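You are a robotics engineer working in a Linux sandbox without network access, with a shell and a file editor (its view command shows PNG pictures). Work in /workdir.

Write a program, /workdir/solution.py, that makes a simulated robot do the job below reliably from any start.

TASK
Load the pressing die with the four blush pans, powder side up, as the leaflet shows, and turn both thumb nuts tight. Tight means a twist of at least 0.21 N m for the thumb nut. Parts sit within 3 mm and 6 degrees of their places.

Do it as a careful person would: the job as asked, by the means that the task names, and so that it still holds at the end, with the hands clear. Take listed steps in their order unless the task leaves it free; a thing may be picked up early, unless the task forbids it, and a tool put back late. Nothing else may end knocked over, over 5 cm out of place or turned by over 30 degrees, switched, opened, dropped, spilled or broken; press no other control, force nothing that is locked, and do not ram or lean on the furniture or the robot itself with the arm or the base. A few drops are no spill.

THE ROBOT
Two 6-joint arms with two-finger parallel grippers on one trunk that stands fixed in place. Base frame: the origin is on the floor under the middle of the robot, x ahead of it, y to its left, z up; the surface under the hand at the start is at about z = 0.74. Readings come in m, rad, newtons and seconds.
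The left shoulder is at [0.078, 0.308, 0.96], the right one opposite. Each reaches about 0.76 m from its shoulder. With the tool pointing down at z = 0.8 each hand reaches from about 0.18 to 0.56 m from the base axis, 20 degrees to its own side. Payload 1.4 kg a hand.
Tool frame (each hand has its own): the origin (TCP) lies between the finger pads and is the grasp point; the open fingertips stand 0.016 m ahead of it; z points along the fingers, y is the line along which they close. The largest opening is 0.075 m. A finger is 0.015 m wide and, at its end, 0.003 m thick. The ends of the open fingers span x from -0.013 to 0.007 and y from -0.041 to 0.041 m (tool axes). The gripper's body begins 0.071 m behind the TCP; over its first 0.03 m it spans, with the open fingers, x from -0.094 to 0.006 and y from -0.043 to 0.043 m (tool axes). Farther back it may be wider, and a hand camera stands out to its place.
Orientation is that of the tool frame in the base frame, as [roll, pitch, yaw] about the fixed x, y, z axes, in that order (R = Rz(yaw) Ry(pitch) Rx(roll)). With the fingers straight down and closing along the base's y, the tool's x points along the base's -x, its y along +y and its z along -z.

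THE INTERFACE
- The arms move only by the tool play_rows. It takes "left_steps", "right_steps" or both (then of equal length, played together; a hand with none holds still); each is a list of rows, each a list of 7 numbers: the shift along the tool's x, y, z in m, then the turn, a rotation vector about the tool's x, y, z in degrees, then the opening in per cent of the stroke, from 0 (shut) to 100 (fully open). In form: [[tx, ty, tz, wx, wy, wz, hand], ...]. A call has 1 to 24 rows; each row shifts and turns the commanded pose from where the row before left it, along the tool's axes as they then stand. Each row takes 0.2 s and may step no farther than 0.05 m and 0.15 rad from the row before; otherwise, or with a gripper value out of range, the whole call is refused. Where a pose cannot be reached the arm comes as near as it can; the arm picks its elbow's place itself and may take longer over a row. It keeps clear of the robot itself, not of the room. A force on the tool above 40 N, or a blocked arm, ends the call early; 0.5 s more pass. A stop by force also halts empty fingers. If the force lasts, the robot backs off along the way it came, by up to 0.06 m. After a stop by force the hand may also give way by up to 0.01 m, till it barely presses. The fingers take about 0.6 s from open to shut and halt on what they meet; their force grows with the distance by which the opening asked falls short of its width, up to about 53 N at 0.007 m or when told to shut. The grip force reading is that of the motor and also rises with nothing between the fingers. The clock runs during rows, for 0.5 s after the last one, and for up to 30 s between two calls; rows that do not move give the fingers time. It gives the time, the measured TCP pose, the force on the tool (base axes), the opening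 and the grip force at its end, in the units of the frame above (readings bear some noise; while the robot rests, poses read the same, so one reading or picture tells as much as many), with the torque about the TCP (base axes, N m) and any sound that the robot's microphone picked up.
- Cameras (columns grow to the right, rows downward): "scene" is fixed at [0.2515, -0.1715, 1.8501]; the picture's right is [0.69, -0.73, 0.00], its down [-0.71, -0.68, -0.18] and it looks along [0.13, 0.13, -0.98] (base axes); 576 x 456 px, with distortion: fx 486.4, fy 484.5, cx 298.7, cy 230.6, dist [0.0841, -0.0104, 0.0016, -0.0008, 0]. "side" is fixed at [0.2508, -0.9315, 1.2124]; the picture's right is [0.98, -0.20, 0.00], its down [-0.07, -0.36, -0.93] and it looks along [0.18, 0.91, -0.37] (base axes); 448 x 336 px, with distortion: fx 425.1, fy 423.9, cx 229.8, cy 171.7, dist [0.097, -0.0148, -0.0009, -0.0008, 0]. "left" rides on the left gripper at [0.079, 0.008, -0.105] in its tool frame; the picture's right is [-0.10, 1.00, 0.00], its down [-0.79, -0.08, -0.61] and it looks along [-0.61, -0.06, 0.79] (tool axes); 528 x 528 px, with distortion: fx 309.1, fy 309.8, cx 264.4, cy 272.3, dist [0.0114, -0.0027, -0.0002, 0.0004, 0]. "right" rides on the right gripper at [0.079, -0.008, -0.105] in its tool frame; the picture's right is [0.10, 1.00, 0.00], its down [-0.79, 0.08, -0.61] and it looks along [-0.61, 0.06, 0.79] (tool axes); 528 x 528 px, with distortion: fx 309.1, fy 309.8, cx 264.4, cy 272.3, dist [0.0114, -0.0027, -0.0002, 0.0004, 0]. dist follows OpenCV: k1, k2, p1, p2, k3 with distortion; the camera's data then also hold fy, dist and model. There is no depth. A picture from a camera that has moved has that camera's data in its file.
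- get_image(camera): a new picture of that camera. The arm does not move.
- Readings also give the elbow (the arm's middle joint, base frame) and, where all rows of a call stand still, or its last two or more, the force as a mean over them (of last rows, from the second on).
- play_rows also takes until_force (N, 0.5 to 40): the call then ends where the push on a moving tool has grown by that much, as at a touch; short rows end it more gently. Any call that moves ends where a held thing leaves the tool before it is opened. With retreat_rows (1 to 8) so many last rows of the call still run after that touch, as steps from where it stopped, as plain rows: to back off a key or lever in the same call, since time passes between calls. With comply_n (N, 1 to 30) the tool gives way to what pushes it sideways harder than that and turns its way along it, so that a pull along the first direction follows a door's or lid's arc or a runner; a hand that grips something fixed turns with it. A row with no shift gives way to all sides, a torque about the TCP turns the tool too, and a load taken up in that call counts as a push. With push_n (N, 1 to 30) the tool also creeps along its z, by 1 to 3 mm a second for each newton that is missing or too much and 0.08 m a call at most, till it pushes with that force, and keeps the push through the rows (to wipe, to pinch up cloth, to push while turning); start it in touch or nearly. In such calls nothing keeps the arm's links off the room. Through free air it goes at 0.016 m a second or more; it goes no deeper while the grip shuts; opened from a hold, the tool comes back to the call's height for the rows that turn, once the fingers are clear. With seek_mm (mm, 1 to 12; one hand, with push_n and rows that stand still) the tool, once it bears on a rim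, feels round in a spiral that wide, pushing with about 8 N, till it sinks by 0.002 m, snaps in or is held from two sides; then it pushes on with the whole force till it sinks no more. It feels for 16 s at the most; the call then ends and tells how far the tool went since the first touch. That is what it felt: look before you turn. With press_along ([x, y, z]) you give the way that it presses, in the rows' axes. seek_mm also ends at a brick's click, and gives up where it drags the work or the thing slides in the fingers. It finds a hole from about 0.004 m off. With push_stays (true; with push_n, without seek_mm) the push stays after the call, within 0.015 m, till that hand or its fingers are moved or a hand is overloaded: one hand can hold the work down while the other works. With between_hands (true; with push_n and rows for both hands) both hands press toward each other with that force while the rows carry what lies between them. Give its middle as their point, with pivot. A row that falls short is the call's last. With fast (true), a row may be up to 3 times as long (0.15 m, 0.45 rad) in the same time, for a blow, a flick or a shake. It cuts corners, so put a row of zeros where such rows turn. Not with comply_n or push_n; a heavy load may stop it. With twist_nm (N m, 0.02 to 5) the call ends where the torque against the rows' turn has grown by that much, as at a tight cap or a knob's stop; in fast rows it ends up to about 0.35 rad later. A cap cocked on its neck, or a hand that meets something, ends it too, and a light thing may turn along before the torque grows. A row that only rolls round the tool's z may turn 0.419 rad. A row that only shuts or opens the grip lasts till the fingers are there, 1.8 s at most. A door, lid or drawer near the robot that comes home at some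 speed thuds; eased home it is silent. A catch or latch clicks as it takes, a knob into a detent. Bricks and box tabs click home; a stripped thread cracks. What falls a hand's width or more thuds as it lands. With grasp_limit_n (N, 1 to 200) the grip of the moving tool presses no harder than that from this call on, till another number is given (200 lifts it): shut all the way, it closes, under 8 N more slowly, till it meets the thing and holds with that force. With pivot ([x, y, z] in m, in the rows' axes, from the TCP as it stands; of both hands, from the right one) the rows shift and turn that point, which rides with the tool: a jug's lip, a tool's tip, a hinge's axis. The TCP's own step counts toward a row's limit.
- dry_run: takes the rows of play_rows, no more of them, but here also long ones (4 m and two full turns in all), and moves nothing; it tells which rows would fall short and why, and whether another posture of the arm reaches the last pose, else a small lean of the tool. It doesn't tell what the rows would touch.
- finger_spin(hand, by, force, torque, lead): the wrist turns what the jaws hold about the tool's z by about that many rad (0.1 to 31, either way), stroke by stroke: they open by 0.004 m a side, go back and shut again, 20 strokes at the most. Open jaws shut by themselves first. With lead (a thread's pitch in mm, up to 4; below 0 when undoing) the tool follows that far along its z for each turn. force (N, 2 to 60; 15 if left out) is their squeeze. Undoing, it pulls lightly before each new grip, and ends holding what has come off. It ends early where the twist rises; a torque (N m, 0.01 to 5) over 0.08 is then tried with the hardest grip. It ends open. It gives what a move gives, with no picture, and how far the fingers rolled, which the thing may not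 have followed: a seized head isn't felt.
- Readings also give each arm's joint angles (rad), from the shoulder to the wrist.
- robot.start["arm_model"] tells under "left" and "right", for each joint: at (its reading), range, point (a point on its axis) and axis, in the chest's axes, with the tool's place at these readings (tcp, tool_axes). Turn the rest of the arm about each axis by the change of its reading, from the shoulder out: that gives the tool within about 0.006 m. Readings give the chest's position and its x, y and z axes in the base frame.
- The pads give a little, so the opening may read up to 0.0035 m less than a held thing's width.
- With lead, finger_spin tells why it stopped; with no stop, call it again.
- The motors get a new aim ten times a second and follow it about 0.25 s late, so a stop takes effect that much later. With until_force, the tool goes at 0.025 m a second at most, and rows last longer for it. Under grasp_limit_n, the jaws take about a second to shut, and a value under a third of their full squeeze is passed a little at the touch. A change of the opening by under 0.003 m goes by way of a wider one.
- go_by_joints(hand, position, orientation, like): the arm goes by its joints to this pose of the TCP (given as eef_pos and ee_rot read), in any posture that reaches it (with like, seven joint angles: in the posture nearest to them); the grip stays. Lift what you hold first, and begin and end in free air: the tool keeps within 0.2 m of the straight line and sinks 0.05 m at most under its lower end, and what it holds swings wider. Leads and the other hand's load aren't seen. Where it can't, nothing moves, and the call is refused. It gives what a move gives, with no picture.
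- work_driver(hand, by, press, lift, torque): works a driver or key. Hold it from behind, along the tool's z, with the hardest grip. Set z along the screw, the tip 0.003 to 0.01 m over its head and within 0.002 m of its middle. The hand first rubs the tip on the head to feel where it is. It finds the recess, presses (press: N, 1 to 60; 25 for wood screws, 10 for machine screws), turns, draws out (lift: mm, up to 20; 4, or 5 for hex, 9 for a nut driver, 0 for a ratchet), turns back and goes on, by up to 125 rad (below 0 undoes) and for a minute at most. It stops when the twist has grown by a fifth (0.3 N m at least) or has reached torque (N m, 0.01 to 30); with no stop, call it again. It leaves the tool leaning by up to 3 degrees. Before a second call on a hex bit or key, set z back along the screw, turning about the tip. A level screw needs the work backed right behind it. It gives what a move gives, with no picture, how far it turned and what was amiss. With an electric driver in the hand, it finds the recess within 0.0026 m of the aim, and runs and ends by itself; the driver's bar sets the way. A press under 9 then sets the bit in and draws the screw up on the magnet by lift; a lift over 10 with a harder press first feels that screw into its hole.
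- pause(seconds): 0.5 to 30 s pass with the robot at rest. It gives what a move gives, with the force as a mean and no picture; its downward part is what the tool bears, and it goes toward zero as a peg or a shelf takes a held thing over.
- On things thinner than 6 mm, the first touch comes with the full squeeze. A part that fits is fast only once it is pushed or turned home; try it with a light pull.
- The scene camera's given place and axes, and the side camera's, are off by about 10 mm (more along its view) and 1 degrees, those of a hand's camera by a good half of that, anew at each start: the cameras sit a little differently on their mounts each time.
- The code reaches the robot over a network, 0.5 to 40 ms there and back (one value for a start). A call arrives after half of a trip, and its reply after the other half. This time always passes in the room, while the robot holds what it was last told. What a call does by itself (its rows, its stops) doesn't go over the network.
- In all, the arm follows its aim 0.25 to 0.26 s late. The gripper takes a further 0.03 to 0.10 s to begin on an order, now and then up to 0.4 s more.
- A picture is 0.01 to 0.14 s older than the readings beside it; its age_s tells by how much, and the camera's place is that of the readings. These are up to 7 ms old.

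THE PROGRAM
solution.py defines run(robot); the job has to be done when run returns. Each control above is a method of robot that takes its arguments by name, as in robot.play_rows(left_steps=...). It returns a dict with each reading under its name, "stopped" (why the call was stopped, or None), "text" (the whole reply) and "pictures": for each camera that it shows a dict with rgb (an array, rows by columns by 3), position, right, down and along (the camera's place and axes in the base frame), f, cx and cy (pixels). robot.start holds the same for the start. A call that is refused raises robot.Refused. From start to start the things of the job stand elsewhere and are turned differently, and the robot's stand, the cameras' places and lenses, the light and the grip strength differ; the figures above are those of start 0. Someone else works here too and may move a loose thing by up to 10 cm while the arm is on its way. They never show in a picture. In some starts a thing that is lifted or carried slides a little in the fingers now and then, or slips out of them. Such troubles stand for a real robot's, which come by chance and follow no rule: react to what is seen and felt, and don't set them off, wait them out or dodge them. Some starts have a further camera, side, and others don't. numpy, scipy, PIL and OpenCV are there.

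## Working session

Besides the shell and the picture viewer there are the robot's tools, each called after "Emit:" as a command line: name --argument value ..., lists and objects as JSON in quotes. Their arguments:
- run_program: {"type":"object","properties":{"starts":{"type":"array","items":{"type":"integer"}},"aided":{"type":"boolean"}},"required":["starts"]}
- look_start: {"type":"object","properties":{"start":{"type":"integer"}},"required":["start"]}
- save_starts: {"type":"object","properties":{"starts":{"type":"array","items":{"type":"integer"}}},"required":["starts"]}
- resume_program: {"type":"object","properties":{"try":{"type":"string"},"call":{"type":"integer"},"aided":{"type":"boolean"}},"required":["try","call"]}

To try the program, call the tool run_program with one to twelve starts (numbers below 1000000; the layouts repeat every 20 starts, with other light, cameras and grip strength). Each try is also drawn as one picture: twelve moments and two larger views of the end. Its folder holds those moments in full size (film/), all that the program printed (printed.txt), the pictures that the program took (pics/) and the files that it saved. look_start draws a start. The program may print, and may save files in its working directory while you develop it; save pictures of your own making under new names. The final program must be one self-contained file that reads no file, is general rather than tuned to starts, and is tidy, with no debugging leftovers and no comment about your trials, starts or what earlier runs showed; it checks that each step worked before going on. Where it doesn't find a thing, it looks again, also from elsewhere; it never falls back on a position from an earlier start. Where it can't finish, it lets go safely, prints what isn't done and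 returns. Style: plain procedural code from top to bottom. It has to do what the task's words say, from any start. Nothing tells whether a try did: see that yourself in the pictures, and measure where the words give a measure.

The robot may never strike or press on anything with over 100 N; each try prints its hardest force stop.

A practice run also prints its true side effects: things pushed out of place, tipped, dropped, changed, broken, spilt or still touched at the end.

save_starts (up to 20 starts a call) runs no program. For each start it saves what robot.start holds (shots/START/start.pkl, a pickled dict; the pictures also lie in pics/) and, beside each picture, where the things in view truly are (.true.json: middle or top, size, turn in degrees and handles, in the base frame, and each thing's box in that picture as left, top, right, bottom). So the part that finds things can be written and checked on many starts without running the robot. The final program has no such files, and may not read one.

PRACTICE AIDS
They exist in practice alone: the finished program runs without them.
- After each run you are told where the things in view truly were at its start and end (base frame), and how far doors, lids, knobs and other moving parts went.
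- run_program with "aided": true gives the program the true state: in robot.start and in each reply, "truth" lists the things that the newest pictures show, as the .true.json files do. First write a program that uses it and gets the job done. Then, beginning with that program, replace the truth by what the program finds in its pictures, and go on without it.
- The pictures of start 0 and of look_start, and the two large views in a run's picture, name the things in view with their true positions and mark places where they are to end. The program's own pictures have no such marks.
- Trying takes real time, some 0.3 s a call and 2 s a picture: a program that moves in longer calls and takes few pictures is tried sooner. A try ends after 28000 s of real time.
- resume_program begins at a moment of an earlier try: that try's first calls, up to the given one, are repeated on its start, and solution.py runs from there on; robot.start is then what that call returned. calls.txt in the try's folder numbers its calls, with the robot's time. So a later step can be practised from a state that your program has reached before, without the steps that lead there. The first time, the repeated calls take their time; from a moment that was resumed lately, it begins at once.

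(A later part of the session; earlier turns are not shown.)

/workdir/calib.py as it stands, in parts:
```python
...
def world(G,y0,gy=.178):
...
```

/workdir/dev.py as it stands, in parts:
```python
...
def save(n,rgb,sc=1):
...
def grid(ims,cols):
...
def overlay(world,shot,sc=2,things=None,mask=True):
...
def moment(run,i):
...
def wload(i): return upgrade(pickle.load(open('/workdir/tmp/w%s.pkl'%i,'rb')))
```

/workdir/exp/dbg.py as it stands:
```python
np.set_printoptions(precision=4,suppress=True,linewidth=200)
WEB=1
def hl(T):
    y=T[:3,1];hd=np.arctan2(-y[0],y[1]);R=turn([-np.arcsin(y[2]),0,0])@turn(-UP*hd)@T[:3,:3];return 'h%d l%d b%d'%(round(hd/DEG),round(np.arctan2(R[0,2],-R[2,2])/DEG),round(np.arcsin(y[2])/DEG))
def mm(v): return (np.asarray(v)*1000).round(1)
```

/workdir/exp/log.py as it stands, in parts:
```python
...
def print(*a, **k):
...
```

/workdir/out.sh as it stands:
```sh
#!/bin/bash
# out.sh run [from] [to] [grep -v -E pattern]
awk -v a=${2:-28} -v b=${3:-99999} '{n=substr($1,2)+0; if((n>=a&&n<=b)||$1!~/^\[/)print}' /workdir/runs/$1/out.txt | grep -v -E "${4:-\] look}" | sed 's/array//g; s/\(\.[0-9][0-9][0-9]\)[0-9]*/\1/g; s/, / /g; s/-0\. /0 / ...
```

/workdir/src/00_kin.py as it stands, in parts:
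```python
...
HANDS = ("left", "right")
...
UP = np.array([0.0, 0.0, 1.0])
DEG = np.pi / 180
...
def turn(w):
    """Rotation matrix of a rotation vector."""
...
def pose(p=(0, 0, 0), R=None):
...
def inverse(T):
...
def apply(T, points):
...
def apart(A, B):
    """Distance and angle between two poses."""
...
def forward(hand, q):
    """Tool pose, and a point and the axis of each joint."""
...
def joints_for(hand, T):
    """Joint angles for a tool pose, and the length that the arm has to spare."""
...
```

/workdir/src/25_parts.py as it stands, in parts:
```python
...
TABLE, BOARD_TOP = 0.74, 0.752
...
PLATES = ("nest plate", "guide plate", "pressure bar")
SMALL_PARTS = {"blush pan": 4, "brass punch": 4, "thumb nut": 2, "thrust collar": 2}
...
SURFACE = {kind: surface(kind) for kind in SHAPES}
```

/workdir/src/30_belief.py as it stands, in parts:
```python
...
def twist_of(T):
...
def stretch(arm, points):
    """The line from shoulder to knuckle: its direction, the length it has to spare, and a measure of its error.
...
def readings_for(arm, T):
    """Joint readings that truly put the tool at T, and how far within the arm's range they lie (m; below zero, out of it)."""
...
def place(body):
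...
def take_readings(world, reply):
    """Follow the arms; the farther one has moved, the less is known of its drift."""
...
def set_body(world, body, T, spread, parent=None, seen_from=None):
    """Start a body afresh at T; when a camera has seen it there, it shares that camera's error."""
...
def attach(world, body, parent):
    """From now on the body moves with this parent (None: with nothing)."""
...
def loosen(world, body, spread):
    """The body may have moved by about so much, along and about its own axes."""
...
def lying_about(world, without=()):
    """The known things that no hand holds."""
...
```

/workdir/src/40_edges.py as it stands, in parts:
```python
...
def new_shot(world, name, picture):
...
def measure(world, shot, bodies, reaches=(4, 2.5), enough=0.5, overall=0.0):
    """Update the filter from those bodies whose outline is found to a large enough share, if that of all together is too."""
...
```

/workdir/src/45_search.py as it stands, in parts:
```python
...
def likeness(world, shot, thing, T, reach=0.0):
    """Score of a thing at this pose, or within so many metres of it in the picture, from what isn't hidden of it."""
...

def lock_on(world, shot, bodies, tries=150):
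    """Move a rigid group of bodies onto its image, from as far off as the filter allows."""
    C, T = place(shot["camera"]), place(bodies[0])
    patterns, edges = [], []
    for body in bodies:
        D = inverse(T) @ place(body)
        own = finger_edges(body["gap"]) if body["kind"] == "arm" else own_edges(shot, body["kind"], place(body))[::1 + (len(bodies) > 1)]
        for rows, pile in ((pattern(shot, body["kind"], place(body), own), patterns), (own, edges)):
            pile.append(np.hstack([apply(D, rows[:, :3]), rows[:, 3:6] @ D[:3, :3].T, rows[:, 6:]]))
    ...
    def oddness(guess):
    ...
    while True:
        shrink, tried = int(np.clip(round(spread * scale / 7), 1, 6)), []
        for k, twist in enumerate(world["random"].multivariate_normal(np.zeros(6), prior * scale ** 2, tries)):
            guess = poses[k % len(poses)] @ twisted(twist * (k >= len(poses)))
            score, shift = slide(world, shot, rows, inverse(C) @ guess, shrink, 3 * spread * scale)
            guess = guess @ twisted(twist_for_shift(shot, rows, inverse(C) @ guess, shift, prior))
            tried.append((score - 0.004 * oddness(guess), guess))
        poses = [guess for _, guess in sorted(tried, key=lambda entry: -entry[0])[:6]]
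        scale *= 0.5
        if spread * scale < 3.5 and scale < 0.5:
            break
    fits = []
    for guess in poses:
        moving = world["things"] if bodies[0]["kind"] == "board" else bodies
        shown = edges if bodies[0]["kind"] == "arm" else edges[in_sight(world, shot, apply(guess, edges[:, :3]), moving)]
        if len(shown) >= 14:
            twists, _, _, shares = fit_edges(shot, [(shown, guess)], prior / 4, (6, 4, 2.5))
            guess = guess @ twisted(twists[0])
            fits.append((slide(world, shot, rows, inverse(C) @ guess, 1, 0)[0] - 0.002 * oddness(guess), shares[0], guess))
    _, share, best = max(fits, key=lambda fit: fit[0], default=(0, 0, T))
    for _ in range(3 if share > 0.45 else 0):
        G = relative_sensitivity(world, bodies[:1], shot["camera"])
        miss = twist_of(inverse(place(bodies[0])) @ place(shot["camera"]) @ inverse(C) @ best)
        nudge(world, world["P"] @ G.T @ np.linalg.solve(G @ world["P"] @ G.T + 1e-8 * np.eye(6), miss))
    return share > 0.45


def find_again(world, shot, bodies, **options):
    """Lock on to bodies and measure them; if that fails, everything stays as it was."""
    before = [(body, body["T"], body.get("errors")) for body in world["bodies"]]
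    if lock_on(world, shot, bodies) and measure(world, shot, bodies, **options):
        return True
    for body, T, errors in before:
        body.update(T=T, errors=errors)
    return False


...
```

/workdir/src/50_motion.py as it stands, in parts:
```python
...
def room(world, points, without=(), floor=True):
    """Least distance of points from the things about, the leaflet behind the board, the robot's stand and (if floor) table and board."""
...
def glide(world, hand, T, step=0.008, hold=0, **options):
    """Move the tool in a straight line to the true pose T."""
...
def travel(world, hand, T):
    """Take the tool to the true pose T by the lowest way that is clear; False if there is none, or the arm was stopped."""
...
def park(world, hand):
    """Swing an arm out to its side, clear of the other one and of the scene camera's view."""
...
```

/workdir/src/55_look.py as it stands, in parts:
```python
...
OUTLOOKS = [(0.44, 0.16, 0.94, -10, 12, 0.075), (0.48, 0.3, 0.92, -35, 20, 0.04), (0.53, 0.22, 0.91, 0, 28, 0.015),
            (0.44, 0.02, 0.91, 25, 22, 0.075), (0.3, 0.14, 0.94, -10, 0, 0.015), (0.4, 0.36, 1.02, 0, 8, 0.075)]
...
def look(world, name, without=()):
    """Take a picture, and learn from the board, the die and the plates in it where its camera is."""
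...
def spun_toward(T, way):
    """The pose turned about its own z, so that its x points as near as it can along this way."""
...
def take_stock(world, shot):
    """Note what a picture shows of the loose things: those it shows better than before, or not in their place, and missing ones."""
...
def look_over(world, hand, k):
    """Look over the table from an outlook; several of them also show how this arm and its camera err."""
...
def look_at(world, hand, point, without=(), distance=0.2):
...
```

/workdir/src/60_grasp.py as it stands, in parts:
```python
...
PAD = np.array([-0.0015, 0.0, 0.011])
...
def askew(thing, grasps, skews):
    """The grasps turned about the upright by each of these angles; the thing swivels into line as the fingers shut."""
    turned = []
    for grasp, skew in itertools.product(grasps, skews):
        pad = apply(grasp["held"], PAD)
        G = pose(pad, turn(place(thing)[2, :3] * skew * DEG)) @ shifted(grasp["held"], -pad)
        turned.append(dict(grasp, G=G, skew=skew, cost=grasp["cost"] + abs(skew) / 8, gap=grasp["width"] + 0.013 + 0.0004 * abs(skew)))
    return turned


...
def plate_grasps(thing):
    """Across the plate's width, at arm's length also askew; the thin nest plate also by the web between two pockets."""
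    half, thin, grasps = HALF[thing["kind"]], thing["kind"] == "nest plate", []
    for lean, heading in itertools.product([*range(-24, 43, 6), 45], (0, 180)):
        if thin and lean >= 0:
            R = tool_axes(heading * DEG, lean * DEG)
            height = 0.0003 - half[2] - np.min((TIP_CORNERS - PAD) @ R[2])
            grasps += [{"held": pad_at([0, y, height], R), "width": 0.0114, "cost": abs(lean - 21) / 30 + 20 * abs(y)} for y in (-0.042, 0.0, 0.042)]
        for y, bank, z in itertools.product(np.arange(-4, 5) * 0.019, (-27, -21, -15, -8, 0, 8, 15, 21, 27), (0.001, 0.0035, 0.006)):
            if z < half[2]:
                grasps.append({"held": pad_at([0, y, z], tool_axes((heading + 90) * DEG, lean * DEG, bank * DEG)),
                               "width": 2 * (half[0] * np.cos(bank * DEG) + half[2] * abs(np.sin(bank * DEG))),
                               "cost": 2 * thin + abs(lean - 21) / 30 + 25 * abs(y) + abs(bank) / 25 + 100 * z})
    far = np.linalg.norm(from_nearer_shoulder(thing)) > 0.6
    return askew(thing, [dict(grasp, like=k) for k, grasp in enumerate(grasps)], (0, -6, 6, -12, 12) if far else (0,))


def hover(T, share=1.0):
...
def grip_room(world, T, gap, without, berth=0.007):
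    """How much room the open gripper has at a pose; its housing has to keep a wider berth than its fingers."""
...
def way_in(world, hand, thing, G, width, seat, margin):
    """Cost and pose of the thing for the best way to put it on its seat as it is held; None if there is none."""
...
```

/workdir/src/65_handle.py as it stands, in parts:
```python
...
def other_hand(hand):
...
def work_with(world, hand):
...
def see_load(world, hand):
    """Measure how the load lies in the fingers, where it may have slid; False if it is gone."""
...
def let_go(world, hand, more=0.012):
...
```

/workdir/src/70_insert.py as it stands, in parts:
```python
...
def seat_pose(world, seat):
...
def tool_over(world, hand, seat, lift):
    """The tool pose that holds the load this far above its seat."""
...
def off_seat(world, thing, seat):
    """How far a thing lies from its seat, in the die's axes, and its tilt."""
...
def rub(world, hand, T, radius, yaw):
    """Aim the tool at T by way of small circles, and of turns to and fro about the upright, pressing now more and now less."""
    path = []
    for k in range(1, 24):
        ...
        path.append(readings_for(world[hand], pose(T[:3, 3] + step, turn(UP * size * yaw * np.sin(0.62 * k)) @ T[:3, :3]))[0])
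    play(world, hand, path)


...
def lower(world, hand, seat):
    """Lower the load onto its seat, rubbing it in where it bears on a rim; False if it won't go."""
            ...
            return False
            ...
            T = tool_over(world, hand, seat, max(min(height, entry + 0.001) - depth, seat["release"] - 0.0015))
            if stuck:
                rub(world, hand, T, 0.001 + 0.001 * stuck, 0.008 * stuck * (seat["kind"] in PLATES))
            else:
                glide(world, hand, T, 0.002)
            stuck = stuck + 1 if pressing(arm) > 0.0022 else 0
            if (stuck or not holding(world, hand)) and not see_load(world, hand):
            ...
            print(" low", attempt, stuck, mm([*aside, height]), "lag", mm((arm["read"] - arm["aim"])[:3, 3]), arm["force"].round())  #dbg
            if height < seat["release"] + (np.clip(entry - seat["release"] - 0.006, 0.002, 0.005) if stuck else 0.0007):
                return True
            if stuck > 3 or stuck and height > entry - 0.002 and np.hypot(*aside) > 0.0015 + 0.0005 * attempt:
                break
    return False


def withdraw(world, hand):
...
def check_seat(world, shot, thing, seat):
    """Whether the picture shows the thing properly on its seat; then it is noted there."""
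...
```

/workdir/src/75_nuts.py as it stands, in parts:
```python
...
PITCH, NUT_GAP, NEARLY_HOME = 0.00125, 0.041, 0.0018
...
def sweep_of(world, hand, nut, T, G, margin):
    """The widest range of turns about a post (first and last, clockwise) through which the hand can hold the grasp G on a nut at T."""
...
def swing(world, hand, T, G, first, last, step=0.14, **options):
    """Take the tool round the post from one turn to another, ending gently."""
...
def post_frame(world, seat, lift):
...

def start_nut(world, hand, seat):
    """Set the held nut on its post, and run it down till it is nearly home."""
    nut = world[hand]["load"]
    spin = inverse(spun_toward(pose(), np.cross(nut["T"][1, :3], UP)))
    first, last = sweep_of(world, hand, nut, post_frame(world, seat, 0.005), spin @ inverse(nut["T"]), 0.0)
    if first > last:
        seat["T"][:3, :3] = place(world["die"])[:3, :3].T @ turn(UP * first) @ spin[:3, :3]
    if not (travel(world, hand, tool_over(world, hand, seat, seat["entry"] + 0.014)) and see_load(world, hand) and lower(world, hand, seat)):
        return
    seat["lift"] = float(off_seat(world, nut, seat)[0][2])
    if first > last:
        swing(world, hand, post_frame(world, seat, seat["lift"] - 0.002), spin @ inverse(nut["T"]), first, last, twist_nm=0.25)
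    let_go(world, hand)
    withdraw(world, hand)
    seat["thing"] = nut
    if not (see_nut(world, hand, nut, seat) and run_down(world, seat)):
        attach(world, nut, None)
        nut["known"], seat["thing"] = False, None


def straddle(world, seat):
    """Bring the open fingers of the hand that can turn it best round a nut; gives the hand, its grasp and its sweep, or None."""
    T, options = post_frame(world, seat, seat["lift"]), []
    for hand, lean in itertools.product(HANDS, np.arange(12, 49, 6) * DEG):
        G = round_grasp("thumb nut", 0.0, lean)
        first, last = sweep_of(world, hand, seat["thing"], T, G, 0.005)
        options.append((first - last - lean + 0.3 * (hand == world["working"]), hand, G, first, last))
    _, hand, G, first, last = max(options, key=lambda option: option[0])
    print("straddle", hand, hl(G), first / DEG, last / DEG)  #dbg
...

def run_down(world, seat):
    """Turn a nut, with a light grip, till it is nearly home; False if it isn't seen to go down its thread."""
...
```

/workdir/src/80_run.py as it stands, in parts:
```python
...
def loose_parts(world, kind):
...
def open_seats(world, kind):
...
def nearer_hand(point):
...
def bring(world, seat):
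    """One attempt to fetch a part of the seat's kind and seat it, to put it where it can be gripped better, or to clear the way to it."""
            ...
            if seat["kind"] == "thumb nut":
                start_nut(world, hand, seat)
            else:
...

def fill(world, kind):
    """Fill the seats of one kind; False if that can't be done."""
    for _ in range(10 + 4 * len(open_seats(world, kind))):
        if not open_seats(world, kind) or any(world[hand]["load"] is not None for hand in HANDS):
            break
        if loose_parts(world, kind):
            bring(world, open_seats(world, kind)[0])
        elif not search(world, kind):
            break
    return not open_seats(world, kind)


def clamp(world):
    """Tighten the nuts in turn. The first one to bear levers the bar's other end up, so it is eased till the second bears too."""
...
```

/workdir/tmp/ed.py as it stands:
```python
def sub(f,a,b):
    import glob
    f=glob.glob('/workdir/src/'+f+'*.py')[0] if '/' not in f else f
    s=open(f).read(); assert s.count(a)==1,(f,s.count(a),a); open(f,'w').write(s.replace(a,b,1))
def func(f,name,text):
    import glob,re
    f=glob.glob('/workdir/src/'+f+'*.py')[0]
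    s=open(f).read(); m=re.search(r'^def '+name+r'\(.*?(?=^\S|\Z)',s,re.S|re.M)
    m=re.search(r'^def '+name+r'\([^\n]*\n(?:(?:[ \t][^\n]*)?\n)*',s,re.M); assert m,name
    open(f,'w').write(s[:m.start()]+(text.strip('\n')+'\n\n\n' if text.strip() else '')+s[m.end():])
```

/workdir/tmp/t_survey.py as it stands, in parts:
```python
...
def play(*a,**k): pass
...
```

```bash
cd /workdir && export OMP_NUM_THREADS=1 && cat > tmp/a1.py <<'E'
exec(open('/workdir/dev.py').read())
w=wload(60)
for seat in w['seats'][:10]:
    th=loose_parts(w,seat['kind'])[0];set_body(w,th,seat_pose(w,seat),[.0004]*6,w['die']);seat['thing']=th
th=w['pressure bar'];T=place(th);h='right';seat=w['seats'][10];S=seat_pose(w,seat);o=[]
for g in plate_grasps(th):
    P=T@g['G']
    if joints_for(h,P)[1]<0: continue
    sp=min(readings_for(w[h],P)[1],readings_for(w[h],hover(P))[1])
    if sp>-.012:
        gr=grip_room(w,P,g['gap'],[th],.002)
        if gr>-.0015: o.append((sp,hl(T@g['held']),g['skew'],mm(apply(g['held'],PAD))[1:],mm(gr),mm(grip_room(w,hover(P,.5),g['gap'],[th])),mm(room(w,apply(P@inverse(g['held']),SURFACE[th['kind']]),[th],False)),g))
o.sort(key=lambda e:-e[0])
for e in o[:24]:
    way=way_in(w,h,th,e[-1]['held'],e[-1]['width'],S,.0005);print(mm(e[0]),*e[1:-1],None if way is None else round(way[0],1))
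E
python3 tmp/a1.py | cut -c1-170; for r in 026_start61 026_start62 026_start63 026_start73 026_start78; do grep -A3 "pick pressure" runs/$r/out.txt | head -1;  awk '/pick pressure/{f=1} f&&/gripped|load off/{print; n++} n==3{exit}' runs/$r/out.txt; done
```

```text
15.9 h-90 l-12 b27 -12 [-76.    3.5] -1.4 1.1 12.0 None
12.8 h-90 l-24 b27 -6 [-76.    3.5] -1.4 4.8 30.6 None
12.7 h-90 l-18 b27 -6 [-76.    3.5] -1.2 4.8 30.6 None
12.6 h90 l45 b-21 -12 [-76.    3.5] -1.1 10.4 12.0 2.4
11.7 h-90 l-12 b27 -12 [-57.    3.5] -1.4 -2.7 15.9 None
10.7 h-90 l-24 b27 -6 [-57.    3.5] -1.4 3.3 32.5 None
10.6 h-90 l-12 b27 -6 [-76.    3.5] -1.0 5.1 30.6 None
10.2 h90 l45 b-21 -12 [-57.    3.5] -1.0 5.9 15.9 None
10.0 h90 l42 b-21 -12 [-76.    3.5] -1.0 9.6 12.0 2.5
9.8 h-90 l-18 b27 -6 [-57.    3.5] -1.2 2.8 32.5 None
8.7 h-90 l-6 b27 -12 [-76.    3.5] -1.1 1.1 12.0 None
7.8 h-90 l-24 b27 -6 [-38.    3.5] -1.4 4.8 34.5 None
7.3 h90 l42 b-21 -12 [-57.    3.5] -1.0 6.5 15.9 None
7.2 h90 l45 b-21 -12 [-38.    3.5] -1.0 6.6 19.9 2.0
6.9 h-90 l-12 b27 -6 [-57.    3.5] -0.9 2.8 32.5 None
6.4 h-90 l-6 b27 -6 [-76.    3.5] -0.6 5.3 30.6 None
6.2 h-90 l-18 b27 -6 [-38.    3.5] -1.2 3.2 34.5 None
4.8 h-90 l-24 b21 -12 [-76.    3.5] 0.5 9.9 12.0 None
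4.3 h-90 l-24 b27 -6 [-19.    3.5] -1.3 1.4 36.5 None
3.9 h90 l42 b-21 -12 [-38.    3.5] -1.0 6.9 19.9 2.1
3.7 h-90 l-6 b27 -12 [-57.    3.5] -1.0 -1.7 15.9 None
3.7 h-90 l-12 b27 0 [-76.    3.5] -0.3 9.1 35.5 None
3.5 h90 l36 b-21 -12 [-76.    3.5] -0.9 9.6 12.0 2.3
3.4 h90 l45 b-21 -12 [-19.    3.5] -1.0 5.4 23.8 None
[328] pick pressure bar left [0.653 0.039 0.766] h-90 l36 b22 cost 6.1
[339] gripped gap 31.3 of 32.3 off [-0.1 0.1 -0.1] [-0.61 0.81 3.98]
[342] load off 2.2 share 0.83 0.8174264931041737 [0.3 1.2 -0.2 4.9 1.2 -9.8] gap 31.3
[344] load off 0.8 share 0.86 0.8478879323141311 [0. -0.1 -0.1 -1.3 0.3 2.9] gap 31.3
[388] pick pressure bar left [0.654 0.092 0.765] h-90 l36 b21 cost 4.6
[397] gripped gap 31.3 of 32.3 off [-0.1 -0.6 -0.6] [1.54 -0.42 1.32]
[400] load off 2.4 share 0.81 0.8135256800471077 [0.5 1.1 -0.1 1.9 0.4 -8.2] gap 31.3
[402] load off 1.1 share 0.86 0.8580282071658197 [0. -0. -0.3 0.5 0.7 2.2] gap 31.3
[352] pick pressure bar left [0.652 0.041 0.765] h-90 l36 b21 cost 5.2
[363] gripped gap 31.4 of 32.3 off [-0.3 -0.8 0.3] [0.58 -0.02 1.34]
[366] load off 5.0 share 0.94 0.7892895505703592 [-2. 1.5 2.1 29.3 2.8 -20.4] gap 31.4
[368] load off 0.3 share 0.81 0.8261895741439589 [-0.1 -0.1 0.1 -3.2 0.9 3.1] gap 31.4
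[312] pick pressure bar left [0.655 0.037 0.766] h-90 l42 b22 cost 5.3
[323] gripped gap 31.2 of 32.3 off [0.1 -0.4 0.3] [1.16 -0.27 1.5 ]
[326] load off 3.4 share 0.71 0.8752483628993829 [0.1 0.3 -0.3 -1. -0.2 0.2] gap 31.2
[328] load off 3.4 share 0.75 0.8752483628993829 [-0. -0. -0. -0.1 -0.1 0.1] gap 31.2
[312] pick pressure bar left [0.652 0.038 0.765] h-90 l30 b21 cost 4.4
[322] gripped gap 31.3 of 32.3 off [-0.5 -0. -1. ] [-0.34 -0.03 0.44]
[325] load off 4.4 share 1.00 0.9831688941395468 [0.1 2.1 0.3 79.9 7.9 -44.3] gap 31.3
[327] load off 0.2 share 0.97 0.9669567497965764 [0.1 -0. -0.2 -0.2 -0.2 0.8] gap 31.3
```

```bash
cd /workdir && export OMP_NUM_THREADS=1 && python3 - <<'E'
exec(open('tmp/ed.py').read())
sub('60','''cost=grasp["cost"] + abs(skew) / 8, gap=grasp["width"] + 0.013 + 0.0004 * abs(skew)))''','''cost=grasp["cost"] + abs(skew) / (8 if thing["kind"] in SMALL_PARTS else 5),
                           gap=grasp["width"] + grasp.get("slack", 0.013) + 0.0004 * abs(skew)))''')
sub('60','''half[2] * abs(np.sin(bank * DEG))),
''','''half[2] * abs(np.sin(bank * DEG))), "slack": 0.013 - 0.0002 * abs(bank),
''')
E
(python3 tmp/t_plan.py 60 61 > tmp/o1.txt 2>&1 &) ; python3 tmp/t_plan.py 62 66 | sed 's/.*; pressure/pressure/'; sleep 5; cat tmp/o1.txt | sed 's/.*; pressure/pressure/'; ./out.sh 026_start61 495 580 'xxxx' | cut -c1-135 | grep -v "load off [012]" | head -60
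```

```text
pressure [0.65 0.09] l h-90 l36 b21 c5.3 sp7 k0 y0
pressure [ 0.65 -0.01] l h-90 l24 b27 c7.3 sp7 k0 y38
pressure [ 0.65 -0.06] r h78 l45 b-21 c10.0 sp7 k-12 y-38
pressure [0.65 0.04] l h-90 l24 b27 c5.4 sp8 k0 y0
[495] look left doubt 2.3 ['boa' 1.0 'die' .76 'nes' 1.0 'gui' .76 'pre' .72]
[495] nut .77 1.8
[497] pick thumb nut right [.393 -.241 .752] h2 l48 b0 cost 2.0
[500] look right doubt 2.7 ['boa' .73 'die' .9 'nes' .98 'gui' .94 'pre' .99]
[500] review thumb nut 1.32 [392.4 -240.1 751.8] [-.49 .01 .87] .25
[502] look right doubt 2.1 ['boa' .83 'die' .82 'nes' .99 'gui' .98 'pre' .93]
[504] gripped gap 27.0 of 29.4 off [.4 .1 -.6] [-.8 -.09 .9 ]
[507] look right doubt 2.2 ['boa' .94 'die' .89 'nes' .97 'gui' .88 'pre' .99]
[507] load off .6 share .88 .876 [-.1 -.1 .4 -1.1 -1.6 -.2] gap 27.0
[509] look right doubt 2.4 ['boa' .51 'die' .48 'nes' .3 'gui' .62 'pre' .27]
[509] unplaced right False
[511] look right doubt 7.5 ['boa' 1.0 'die' .87 'nes' 1.0 'gui' .94 'pre' .9]
[511] load off .2 share .89 .878 [0 0 .1 .1 -.2 0 ] gap 27.0
[513] look right doubt 1.5 ['boa' 1.0 'die' .87 'nes' .97 'gui' .96 'pre' .85]
[513] load off .2 share .85 .845 [0 0 .1 -.5 -.7 .2] gap 27.0
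[513] line [.2 -1.2 15.2] .0
[515] look right doubt 1.4 ['boa' 1.0 'die' .9 'nes' 1.0 'gui' .96 'pre' .86]
[515] load off .2 share .88 .889 [0 0 0 -.7 0 .2] gap 27.0
[515] line [-.1 -1.1 14.5] .0
[517] look right doubt 1.4 ['boa' 1.0 'die' .85 'nes' .97 'gui' .95 'pre' .92]
[517] load off .0 share .85 .849 [0 0 0 -.2 -.1 .1] gap 27.0
[517] line [-.9 -.4 13.7] .0
[519] look right doubt 1.4 ['boa' .99 'die' .83 'nes' 1.0 'gui' .92 'pre' .86]
[519] load off .1 share .90 .905 [0 0 0 -.3 .3 .1] gap 27.0
[519] line [-2.7 -.8 10.5] .0
[520] stopped stopped in row 2 right hand: the force on the tool passed its limit at 40 N the readings are from
[520] low 0 0 [-4.6 -2.5 7.6] lag [0 0 0] [-10 -5 2]
[525] look right doubt 2.4 ['boa' .32 'die' .16 'nes' .43 'gui' .29 'pre' .77]
[525] unplaced right False
[527] look right doubt 7.5 ['boa' 1.0 'die' .71 'nes' .81 'gui' .85 'pre' .85]
[528] look right doubt 1.4 ['boa' 1.0 'die' .72 'nes' .89 'gui' .89 'pre' .82]
[528] no nut .190
[528] search thumb nut [.546 -.059 .752]
[530] look right doubt 2.2 ['boa' .32 'die' .26 'nes' .49 'gui' .25 'pre' .11]
[530] unplaced right False
[532] look right doubt 7.5 ['boa' .97 'die' .73 'nes' .87 'gui' .95 'pre' .98]
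[532] found thumb nut 1.51 [638 -118 761] [0 0 1]
[532] pick thumb nut right [.638 -.118 .761] h17 l30 b0 cost 1.9
[534] look right doubt 2.2 ['boa' .38 'die' .67 'nes' 1.0 'gui' .93 'pre' None]
[534] review thumb nut 1.44 [637 -118.4 760.9] [0 0 1] .25
[536] look right doubt 1.8 ['boa' .69 'die' .73 'nes' None 'gui' .87 'pre' None]
[540] gripped gap 28.1 of 29.4 off [-.1 .5 -.6] [1.96 .64 .89]
[543] look right doubt 2.0 ['boa' 1.0 'die' .6 'nes' .95 'gui' .97 'pre' None]
[543] load off .7 share .88 .926 [-.1 -.1 -.2 0 -4.6 .5] gap 28.1
[545] look right doubt 2.5 ['boa' 1.0 'die' .82 'nes' .37 'gui' .57 'pre' .68]
[545] load off .2 share .89 .865 [-.1 0 .1 -.1 .3 -.3] gap 28.1
[547] look right doubt 1.4 ['boa' 1.0 'die' .85 'nes' .97 'gui' .88 'pre' .92]
[547] load off .1 share .81 .809 [0 0 .1 .2 0 -.1] gap 28.1
[547] line [0 -1.3 14.2] .0
[549] look right doubt 1.3 ['boa' 1.0 'die' .86 'nes' 1.0 'gui' .85 'pre' .88]
[549] load off .1 share .90 .904 [0 0 .1 0 .1 0 ] gap 28.1
[549] line [-1.5 -1.1 11.7] .01
[551] look right doubt 1.5 ['boa' 1.0 'die' .86 'nes' .97 'gui' .86 'pre' .91]
[551] load off .1 share .85 .828 [0 0 .1 .1 -.3 -.1] gap 28.1
[551] line [.9 .8 16.3] .01
[553] look right doubt 1.3 ['boa' 1.0 'die' .86 'nes' .97 'gui' .9 'pre' .94]
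[553] load off .1 share .90 .904 [0 0 0 .4 .3 -.2] gap 28.1
[553] line [-1.2 .8 11.8] .01
[555] look right doubt 1.5 ['boa' 1.0 'die' .87 'nes' 1.0 'gui' .83 'pre' .86]
[555] load off .0 share .87 .865 [0 0 0 0 -.3 0 ] gap 28.1
```

```bash
cd /workdir && grep -l "slipped" runs/*/out.txt | tr '\n' ' '; grep -h "slipped\|left the tool\|SOUND" runs/02[2-6]*/out.txt | cut -c1-110 | head -20; cat runs/026_start62/printed.txt | tail -8 | cut -c1-300; ls runs/026_start62; for r in 62 63 73 78; do python3 ev.py 026_start$r; done
```

```text
runs/019_start44/out.txt runs/020_start44/out.txt runs/022_start47/out.txt runs/026_start63/out.txt [175] stopped stopped in row 10 (left hand): the held thing left the tool; the commanded pose is now the measu
[175] The guide plate slipped from the fingers.
[258] stopped stopped in row 9 (right hand): the held thing left the tool; the commanded pose is now the measu
[258] The brass punch slipped from the fingers.
[508] stopped stopped in row 23 (left hand): the held thing left the tool; the commanded pose is now the measu
[508] The thrust collar slipped from the fingers.
[634] stopped stopped in row 11 (left hand): the held thing left the tool; the commanded pose is now the measu
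[648] stopped stopped in row 11 (left hand): the held thing left the tool; the commanded pose is now the measu
[784] The die is loaded; the nuts held 0.69 and 0.42 N m. cpu 77
calls.txt
film
film.png
log.pkl
out.txt
pics
printed.txt
solution.py
026_start62 28 nepl; ok; 65 blpa; ok; 91 blpa; ok; 111 blpa; 121 load off 5.9 share .94 1.0 [-2.5 - -.3 -3.3 6.9 -10.8] gap 30.7; 146 put down [.321 .009 .745 ] [  1.] h50 l35 b1; 153 blpa; ok; 172 pick pan R [.748 -.217 .745] h22 l52 b0 cost 6.2; 207 put down [.323 .010 .747] [.112 .132 .984] h50 l42 b0; 214 blpa; ok; 235 gupl; ok; 265 brpu; ok; 289 brpu; ok; 311 brpu; ok; 343 pick punch R [.517 -.244 .756] h90 l30 b0 cost 9.1; 356 put down [.324 .011 .757] [.260 -.221 .939] h140 l-40 b0; 363 brpu; ok; 388 pick bar L [.654 .092 .765] h-90 l36 b21 cost 4.6; ok; 420 thco; ok; 442 thco; 444 found collar 1.08 [241 25 745.] [  1.]; ok; 464 thnu; 556 thnu; 702 tightened .19 -.7; 731 stopped 12 L hand: the torque grew by the amount asked; the comm; 737 tightened .41 1.0; 753 tightened .42 -.4; 765 tightened .69 .8; 780 tightened .42 -.3; 784 The die is loaded; the nuts held .69 and .42 N m.
026_start63 28 nepl; 30 found collar 1.18 [570 363 750.] [.13 .99 -.05]; ok; 64 blpa; ok; 92 blpa; ok; 114 blpa; ok; 135 blpa; ok; 166 gupl; ok; 196 brpu; ok; 220 brpu; ok; 247 brpu; 258 stopped 9 R hand: the held thing L the tool; the commanded pose ; 258 The punch slipped from the fingers.; 258 pick punch R [.579 -.305 .755] h91 l19 b-15 cost 9.7; 260 found punch 1.65 [652 -232 764.] [  1.]; 260 found nut 1.09 [636 -303 749.] [- - 1.]; 271 put down [.361 .000 .756] [-.708 -.705  ] h45 l18 b0; 278 pick punch R [.365 -.001 .756] h47 l53 b0 cost 5.2; 293 put down [.361 .000 .753 ] [  1.] h135 l-36 b0; 300 brpu; ok; 324 brpu; 326 found nut 1.49 [636 -302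 749.] [-  1.]; ok; 352 pick bar L [.652 .041 .765] h-90 l36 b21 cost 5.2; 366 load off 5.0 share .94 .789 [-2 1.5 2.1 29.3 2.8 -20.4] gap 31.4; 391 low 1 4 [- -.6 31.6]; 409 low 3 4 [.6 .1 31.7]; 421 low 4 4 [2.2 .4 31.4]; ok; 454 pick collar L [.573 .36 .75 ] h82 l21 b0 cost 10.7; 457 review collar .87 [572.8 361.6 750.1] [.13 .99 .01] .0; 457 pick collar L [.573 .362 .75 ] h-97 l5 b0 cost 10.0; 472 put down [.562 .373 .753] [-.006 .831 -.556] h-97 l7 b0; 479 review collar .95 [573 360.6 750.7] [.14 .99 -.01] .0; 479 pick collar L [.573 .361 .751] h-98 l7 b0 cost 9.9; 481 found collar 1.05 [574 359 750.] [.13 .99 -.01]; 491 put down [.361 .000 .75 ] [-.709 .704  ] h-45 l7 b0; 498 pick collar L [.361 - .75 ] h-45 l49 b0 cost 6.0; 500 review collar .93 [361.7 -.7 749.5] [-.71 .71 -.01] .0; 508 stopped 23 L hand: the held thing L the tool; the commanded pose; 508 The collar slipped from the fingers.; 508 thco; 510 found collar 1.41 [394 -30 746.] [  1.]; ok; 535 thco; ok; 560 pick nut R [.469 -.263 .761] h5 l18 b0 cost 3.3; 572 put down [.361 .000 .748] [  1.] h45 l18 b0; 578 thnu; 607 low 0 4 [.3 -.8 9.1]; 689 thnu; 800 stopped 12 R hand: the torque grew by the amount asked; the comm; 804 tightened .2 .4; 823 stopped 7 L hand: the torque grew by the amount asked; the comma; 825 tightened .81 1.2; 851 tightened .39 .2; 869 tightened .65 1.1; 888 tightened .56 .2; 892 The die is loaded; the nuts held .65 and .56 N m.
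026_start73 28 nepl; ok; 62 blpa; ok; 80 blpa; ok; 107 blpa; ok; 135 pick pan R [.475 -.289 .745] h-73 l12 b0 cost 3.5; 150 put down [.301 -.020 .745 ] [  1.] h49 l10 b1; 156 blpa; ok; 179 gupl; ok; 216 brpu; ok; 241 brpu; ok; 266 brpu; ok; 289 brpu; ok; 312 pick bar L [.655 .037 .766] h-90 l42 b22 cost 5.3; 344 seated? bar 1.7 1.0 1.23; ok; 346 thco; ok; 368 thco; ok; 402 pick nut R [.396 .137 .755] h3 l54 b0 cost 5.9; 416 put down [.363 -.021 .748] [  1.] h133 l-36 b-1; 422 thnu; 514 thnu; 634 stopped 12 R hand: the torque grew by the amount asked; the comm; 645 stopped 2 R hand: the torque grew by the amount asked; the comma; 647 tightened .62 -.2; 684 stopped 18 L hand: the torque grew by the amount asked; the comm; 686 tightened .79 .3; 701 tightened .41 .2; 713 tightened .36 .1; 727 tightened .41 .1; 732 The die is loaded; the nuts held .36 and .41 N m.
026_start78 28 nepl; ok; 66 blpa; ok; 94 blpa; 105 load off 6.0 share .82 .729 [-  -.1 -.1 -.1 -.1] gap 30.4; 107 load off 6.2 share .78 .891 [-3.9 .2 1.8 -5.1 -42.8 40.3] gap 30; ok; 121 blpa; ok; 148 blpa; ok; 175 gupl; ok; 209 brpu; ok; 238 brpu; ok; 262 brpu; ok; 284 brpu; ok; 312 pick bar L [.652 .038 .765] h-90 l30 b21 cost 4.4; ok; 347 thco; ok; 369 thco; ok; 392 thnu; 487 thnu; 598 stopped 16 R hand: the torque grew by the amount asked; the comm; 600 tightened .18 .5; 618 unplaced L True; 621 no nut .173; 634 stopped 11 L hand: the held thing L the tool; the commanded pose; 685 tightened -.01 .8; 723 tightened .51 .5; 854 tightened .47 1.4; 866 tightened .51 .6; 871 The die is loaded; the nuts held .47 and .51 N m.
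```

```bash
cd /workdir && export OMP_NUM_THREADS=1 && python3 - <<'E'
exec(open('tmp/ed.py').read())
sub('70','''    play(world, hand, path)
''','''    return play(world, hand, path)
''')
sub('70','''            if stuck:
                rub(world, hand, T, 0.001 + 0.001 * stuck, 0.008 * stuck * (seat["kind"] in PLATES))
            else:
                glide(world, hand, T, 0.002)
''','''            if rub(world, hand, T, 0.001 + 0.001 * stuck, 0.008 * stuck * (seat["kind"] in PLATES)) if stuck else glide(world, hand, T, 0.002):
                break
''')
sub('70','''else 0.0007):
                return True
''','''else 0.0007):
                if np.hypot(*aside) < 0.004:
                    return True
                break
''')
func('75','start_nut','''
def start_nut(world, hand, seat):
    """Set the held nut on its post with a first turn, and run it down."""
    nut = world[hand]["load"]
    spin = inverse(spun_toward(pose(), np.cross(nut["T"][1, :3], UP)))
    for margin in (0.012, 0.007, 0.003):
        first, last = sweep_of(world, hand, nut, post_frame(world, seat, 0.005), spin @ inverse(nut["T"]), margin)
        if first - last > 0.7:
            break
    if first > last:
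        seat["T"][:3, :3] = place(world["die"])[:3, :3].T @ turn(UP * first) @ spin[:3, :3]
    if travel(world, hand, tool_over(world, hand, seat, seat["entry"] + 0.014)) and see_load(world, hand) and lower(world, hand, seat):
        seat["lift"] = float(off_seat(world, nut, seat)[0][2])
        if first > last:
            swing(world, hand, post_frame(world, seat, seat["lift"] - 0.002), spin @ inverse(nut["T"]), first, last, twist_nm=0.25)
        let_go(world, hand)
        withdraw(world, hand)
        thread_nut(world, hand, nut, seat)


def thread_nut(world, hand, nut, seat):
    """Run a nut that is thought to sit on its post down the thread; it counts as missing if that fails."""
    seat["thing"] = nut
    if not (see_nut(world, hand, nut, seat, may_move=True) and run_down(world, seat)):
        attach(world, nut, None)
        nut["known"], seat["thing"] = False, None
    return nut["known"]
''')
func('75','see_nut','''
def see_nut(world, hand, nut, seat, may_move=False):
    """Measure how far above its seat the nut is; False if the pictures don't show it square on its post."""
    for attempt, spread in enumerate((0.001, 0.002, 0.002)[:2 + may_move]):
        set_body(world, nut, post_frame(world, seat, seat["lift"]), [0.0002, 0.0002, spread, 0.003, 0.003, 0], world["die"])
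        unsure = [world["pressure bar"]] * (seat["lift"] < NEARLY_HOME - 0.0003)
        shot = look(world, hand, unsure) if attempt < 2 else look_at(world, hand, place(nut)[:3, 3], unsure)
        if shot is not None and shot["placed"] and measure(world, shot, [nut], (6, 4, 2.5), 0.5):
            seat["lift"] = float(off_seat(world, nut, seat)[0][2])
            print(" nut", round(nut["match"], 2), mm(seat["lift"]))  #dbg
            return True
    print("no nut", nut.get("match"))  #dbg
    return False
''')
sub('75','seat["thing"], T, G, 0.005)','seat["thing"], T, G, 0.008)')
func('80','search','''
def found_seated(world, shot, thing, seat):
    """Whether the picture shows that a missing part has landed on this seat; then it is noted there."""
    if seat["kind"] != "thumb nut":
        return likeness(world, shot, thing, seat_pose(world, seat), 0.001) > 0.7 and check_seat(world, shot, thing, seat)
    score, seat["lift"] = max((likeness(world, shot, thing, post_frame(world, seat, 0.002 * k), 0.001), 0.002 * k) for k in range(6))
    return score > 0.8 and thread_nut(world, shot["name"], thing, seat)


def search(world, thing):
    """Look for a missing part, till one of its kind is at hand: where it was last, then from above, on the die and all over the table."""
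    last, die = np.append(place(thing)[:2, 3], BOARD_TOP), apply(place(world["die"]), [0, 0, 0.03])
    hands = (nearer_hand(last), other_hand(nearer_hand(last)))
    views = [(hands[0], last), ("scene", None), (hands[0], die), (hands[1], die)] + [(hand, k) for hand in hands[::-1] for k in range(len(OUTLOOKS))]
    print("search", thing["kind"], last)  #dbg
    for name, where in views:
        if name == "scene":
            shot = look(world, name) if all(park(world, hand) for hand in HANDS) else None
        else:
            work_with(world, name)
            shot = look_over(world, name, where) if np.ndim(where) == 0 else look_at(world, name, where, distance=0.27)
        if shot is not None and shot["placed"]:
            if name in HANDS and any(found_seated(world, shot, thing, seat) for seat in open_seats(world, thing["kind"])):
                return True
            take_stock(world, shot)
            if loose_parts(world, thing["kind"]):
                return True
    return False
''')
func('80','fill','''
def fill(world, kind):
    """Fill the seats of one kind; False if that can't be done."""
    for _ in range(10 + 4 * len(open_seats(world, kind))):
        missing = [thing for thing in world["things"] if thing["kind"] == kind and not thing["known"]]
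        if not open_seats(world, kind) or any(world[hand]["load"] is not None for hand in HANDS):
            break
        if missing and not search(world, min(missing, key=lambda thing: apart(place(thing), place(world["die"]))[0])):
            break
        if loose_parts(world, kind):
            bring(world, open_seats(world, kind)[0])
    return not open_seats(world, kind)
''')
E
python3 show.py 026_start78 f 614 616 618; ./out.sh 026_start78 600 645 xxxx | cut -c1-130 | grep -v "] t " | head -30
```

```text
[600] tightened .18 .5
[604] straddle left h0 l12 b0 48.999 -91.0
[607] look left doubt 2.3 ['boa' .97 'die' .64 'nes' 1.0 'gui' .83 'pre' .94]
[609] look left doubt 1.9 ['boa' .65 'die' .63 'nes' 1.0 'gui' .81 'pre' .93]
[609] nut .8 1.4
[616] look left doubt 2.3 ['boa' .83 'die' .13 'nes' .62 'gui' .41]
[616] unplaced left False
[618] look left doubt 7.5 ['boa' .83 'die' .13 'nes' .62 'gui' .41]
[618] unplaced left True
[619] look left doubt 7.6 ['boa' .83 'die' .13 'nes' .62 'gui' .41]
[619] unplaced left False
[621] look left doubt 10.4 ['boa' .9 'die' .4 'nes' .62 'gui' .41]
[621] no nut .173
[628] look left doubt 2.3 ['boa' .67 'die' .37 'nes' .58 'gui' .17]
[628] unplaced left False
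[630] look left doubt 7.5 ['boa' .96 'die' .6 'nes' .58 'gui' .17]
[630] nut .85 1.0
[634] stopped stopped in row 11 left hand: the held thing left the tool; the commanded pose is now the measured
[642] look left doubt 2.3 ['boa' .56 'die' .38 'nes' .54 'gui' .17]
[642] unplaced left False
[644] look left doubt 7.5 ['boa' .98 'die' .59 'nes' .54 'gui' .17]
[644] nut .81 .8
```

View /workdir/tmp/a.png

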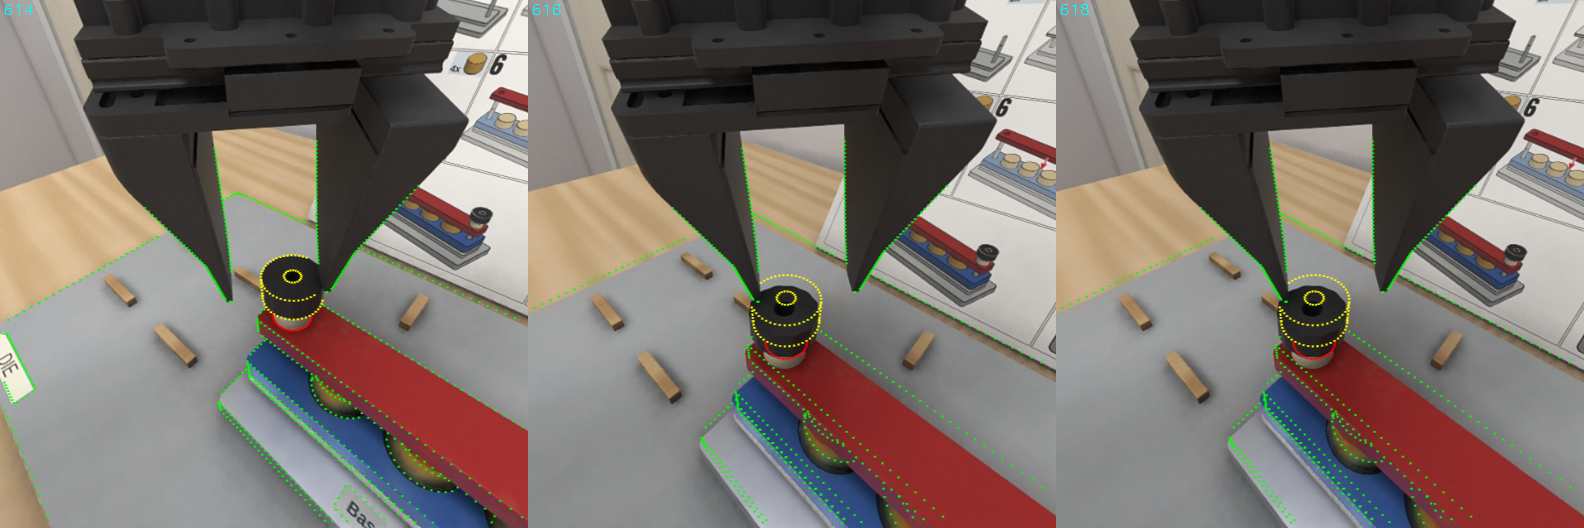

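```bash
cd /workdir && export OMP_NUM_THREADS=1 && cat > tmp/t_lock.py <<'E'
exec(open('/workdir/dev.py').read())
cases=[('026_start78',i) for i in (618,621,630,644,679)]+[('026_start61',i) for i in (511,527,532,574,577)]+[('027_start60',i) for i in (31,39)]
ims=[]
for run,i in cases:
    res=[]
    for seed in range(3):
        w,sh=moment(run,i);w['random']=np.random.default_rng(seed)
        w0,_=moment(run,i-1)
        h=sh['name'];take_readings(w0,w['reply']);w0['random']=w['random'];w=w0;sh=new_shot(w,h,dict(rgb=sh['rgb'],f=sh['lens'][0],fy=sh['lens'][1],cx=sh['lens'][2],cy=sh['lens'][3],dist=sh['lens'][4:]))
        loosen(w,w[h],6*np.array([0.0005]*3+[0.0015]*3));T0=w[h]['T'].copy()
        marks=[t for t in lying_about(w) if t['kind'] in ('board','die',*PLATES[:2])]
        ok=find_again(w,sh,marks,reaches=(7,4,2.5),overall=.55)
        res.append('%s %s'%(mm(twist_of(inverse(T0)@w[h]['T'])).round(),[None if b.get('match') is None else round(float(b['match']),1) for b in marks]) if ok else 'X')
    print(run,i,' | '.join(res));ims.append(overlay(w,sh,1)[::-1,::-1])
save('a',grid([ims[k] for k in (0,8,11)],3))
E
python3 tmp/t_lock.py
```

```text
026_start78 618 X | X | X
026_start78 621 X | X | X
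026_start78 630 X | X | X
026_start78 644 X | X | X
026_start78 679 X | X | X
026_start61 511 [ 1. -1. -2.  2.  4.  2.] [1.0, 0.9, 1.0, 0.9] | [ 1. -1. -2.  2.  4.  2.] [1.0, 0.9, 1.0, 0.9] | [ 1. -1. -2.  2.  4.  2.] [1.0, 0.9, 1.0, 0.9]
026_start61 527 X | X | X
026_start61 532 [-5.  2. -2.  2.  0.  1.] [1.0, 0.7, 0.9, 1.0] | [-5.  2. -2.  2.  0.  1.] [1.0, 0.7, 0.9, 1.0] | [-5.  2. -2.  2.  0.  1.] [1.0, 0.7, 0.9, 1.0]
026_start61 574 X | X | X
026_start61 577 X | X | X
027_start60 31 X | X | X
027_start60 39 X | X | X
```

```bash
cd /workdir && export OMP_NUM_THREADS=1 && cat > tmp/a1.py <<'E'
exec(open('/workdir/dev.py').read())
def prep(run,i):
    w,sh=moment(run,i);w0,_=moment(run,i-1)
    h=sh['name'];take_readings(w0,w['reply']);w=w0;sh=new_shot(w,h,dict(rgb=sh['rgb'],f=sh['lens'][0],fy=sh['lens'][1],cx=sh['lens'][2],cy=sh['lens'][3],dist=sh['lens'][4:]))
    loosen(w,w[h],6*np.array([0.0005]*3+[0.0015]*3));return w,sh,h
src=open('src/45_search.py').read();a=src.index('def lock_on');b=src.index('def find_again')
t=src[a:b].replace("        scale *= 0.5\n","        print('  round',shrink,round(spread*scale,1),[(round(s,2),mm((inverse(C)@g@inverse(T)@C@[0,0,.15,1])[:3]-[0,0,.15]).round()) for s,g in sorted(tried,key=lambda e:-e[0])[:3]])\n        scale *= 0.5\n").replace("    _, share, best =","    print('  fits',[(round(f[0],2),round(f[1],2),round(oddness(f[2]))) for f in fits])\n    _, share, best =")
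exec(t);ims=[]
for run,i in [('026_start78',618),('026_start61',574),('027_start60',31)]:
    w,sh,h=prep(run,i);T0=w[h]['T'].copy()
    marks=[t for t in lying_about(w) if t['kind'] in ('board','die',*PLATES[:2])]
    ims.append(overlay(w,sh,1)[::-1,::-1][150:])
    print(run,i,lock_on(w,sh,marks),mm(twist_of(inverse(T0)@w[h]['T'])).round(),mm(stretch(w[h],forward(h,w[h]['q'])[1])[1]));ims.append(overlay(w,sh,1)[::-1,::-1][150:])
save('a',grid(ims[::2]+ims[1::2],3))
E
python3 tmp/a1.py | sed 's/np.float64//g;s/array//g'
```

```text
  round 1 9.9 [((0.47), ([ 2., -7.,  5.])), ((0.46), ([ 3., -5., -2.])), ((0.46), ([ 5., -5.,  1.]))]
  round 1 5.0 [((0.51), ([ 3., -6.,  1.])), ((0.51), ([ 3., -7., -0.])), ((0.51), ([ 4., -7.,  1.]))]
  fits [((0.54), (0.35), 5), ((0.53), (0.34), 6), ((0.53), (0.34), 6), ((0.53), (0.36), 5), ((0.53), (0.34), 6), ((0.54), (0.35), 6)]
026_start78 618 False [0. 0. 0. 0. 0. 0.] 24.3
  round 1 9.9 [((0.46), ([-1., -1., -1.])), ((0.45), ([ 0., -4.,  2.])), ((0.45), ([-0., -2.,  2.]))]
  round 1 4.9 [((0.45), ([ 0.,  0., -2.])), ((0.45), ([-1., -1., -1.])), ((0.45), ([-2., -2.,  5.]))]
  fits [((0.48), (0.34), 1), ((0.45), (0.34), 1), ((0.44), (0.25), 14), ((0.47), (0.32), 1), ((0.46), (0.32), 1), ((0.47), (0.33), 1)]
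026_start61 574 False [0. 0. 0. 0. 0. 0.] 3.2
  round 1 8.2 [((0.83), ([-16.,  -5.,  -3.])), ((0.8), ([-18.,  -6.,   3.])), ((0.77), ([-23.,  -3.,  -5.]))]
  round 1 4.1 [((0.99), ([-18., -12.,  -2.])), ((0.99), ([-20.,  -8.,  -3.])), ((0.98), ([-19., -12.,  -4.]))]
  fits [((0.95), (0.38), 21), ((1.05), (0.42), 23), ((1.02), (0.37), 23), ((0.97), (0.4), 21), ((0.98), (0.39), 21), ((0.95), (0.38), 21)]
027_start60 31 False [0. 0. 0. 0. 0. 0.] 1.7
```

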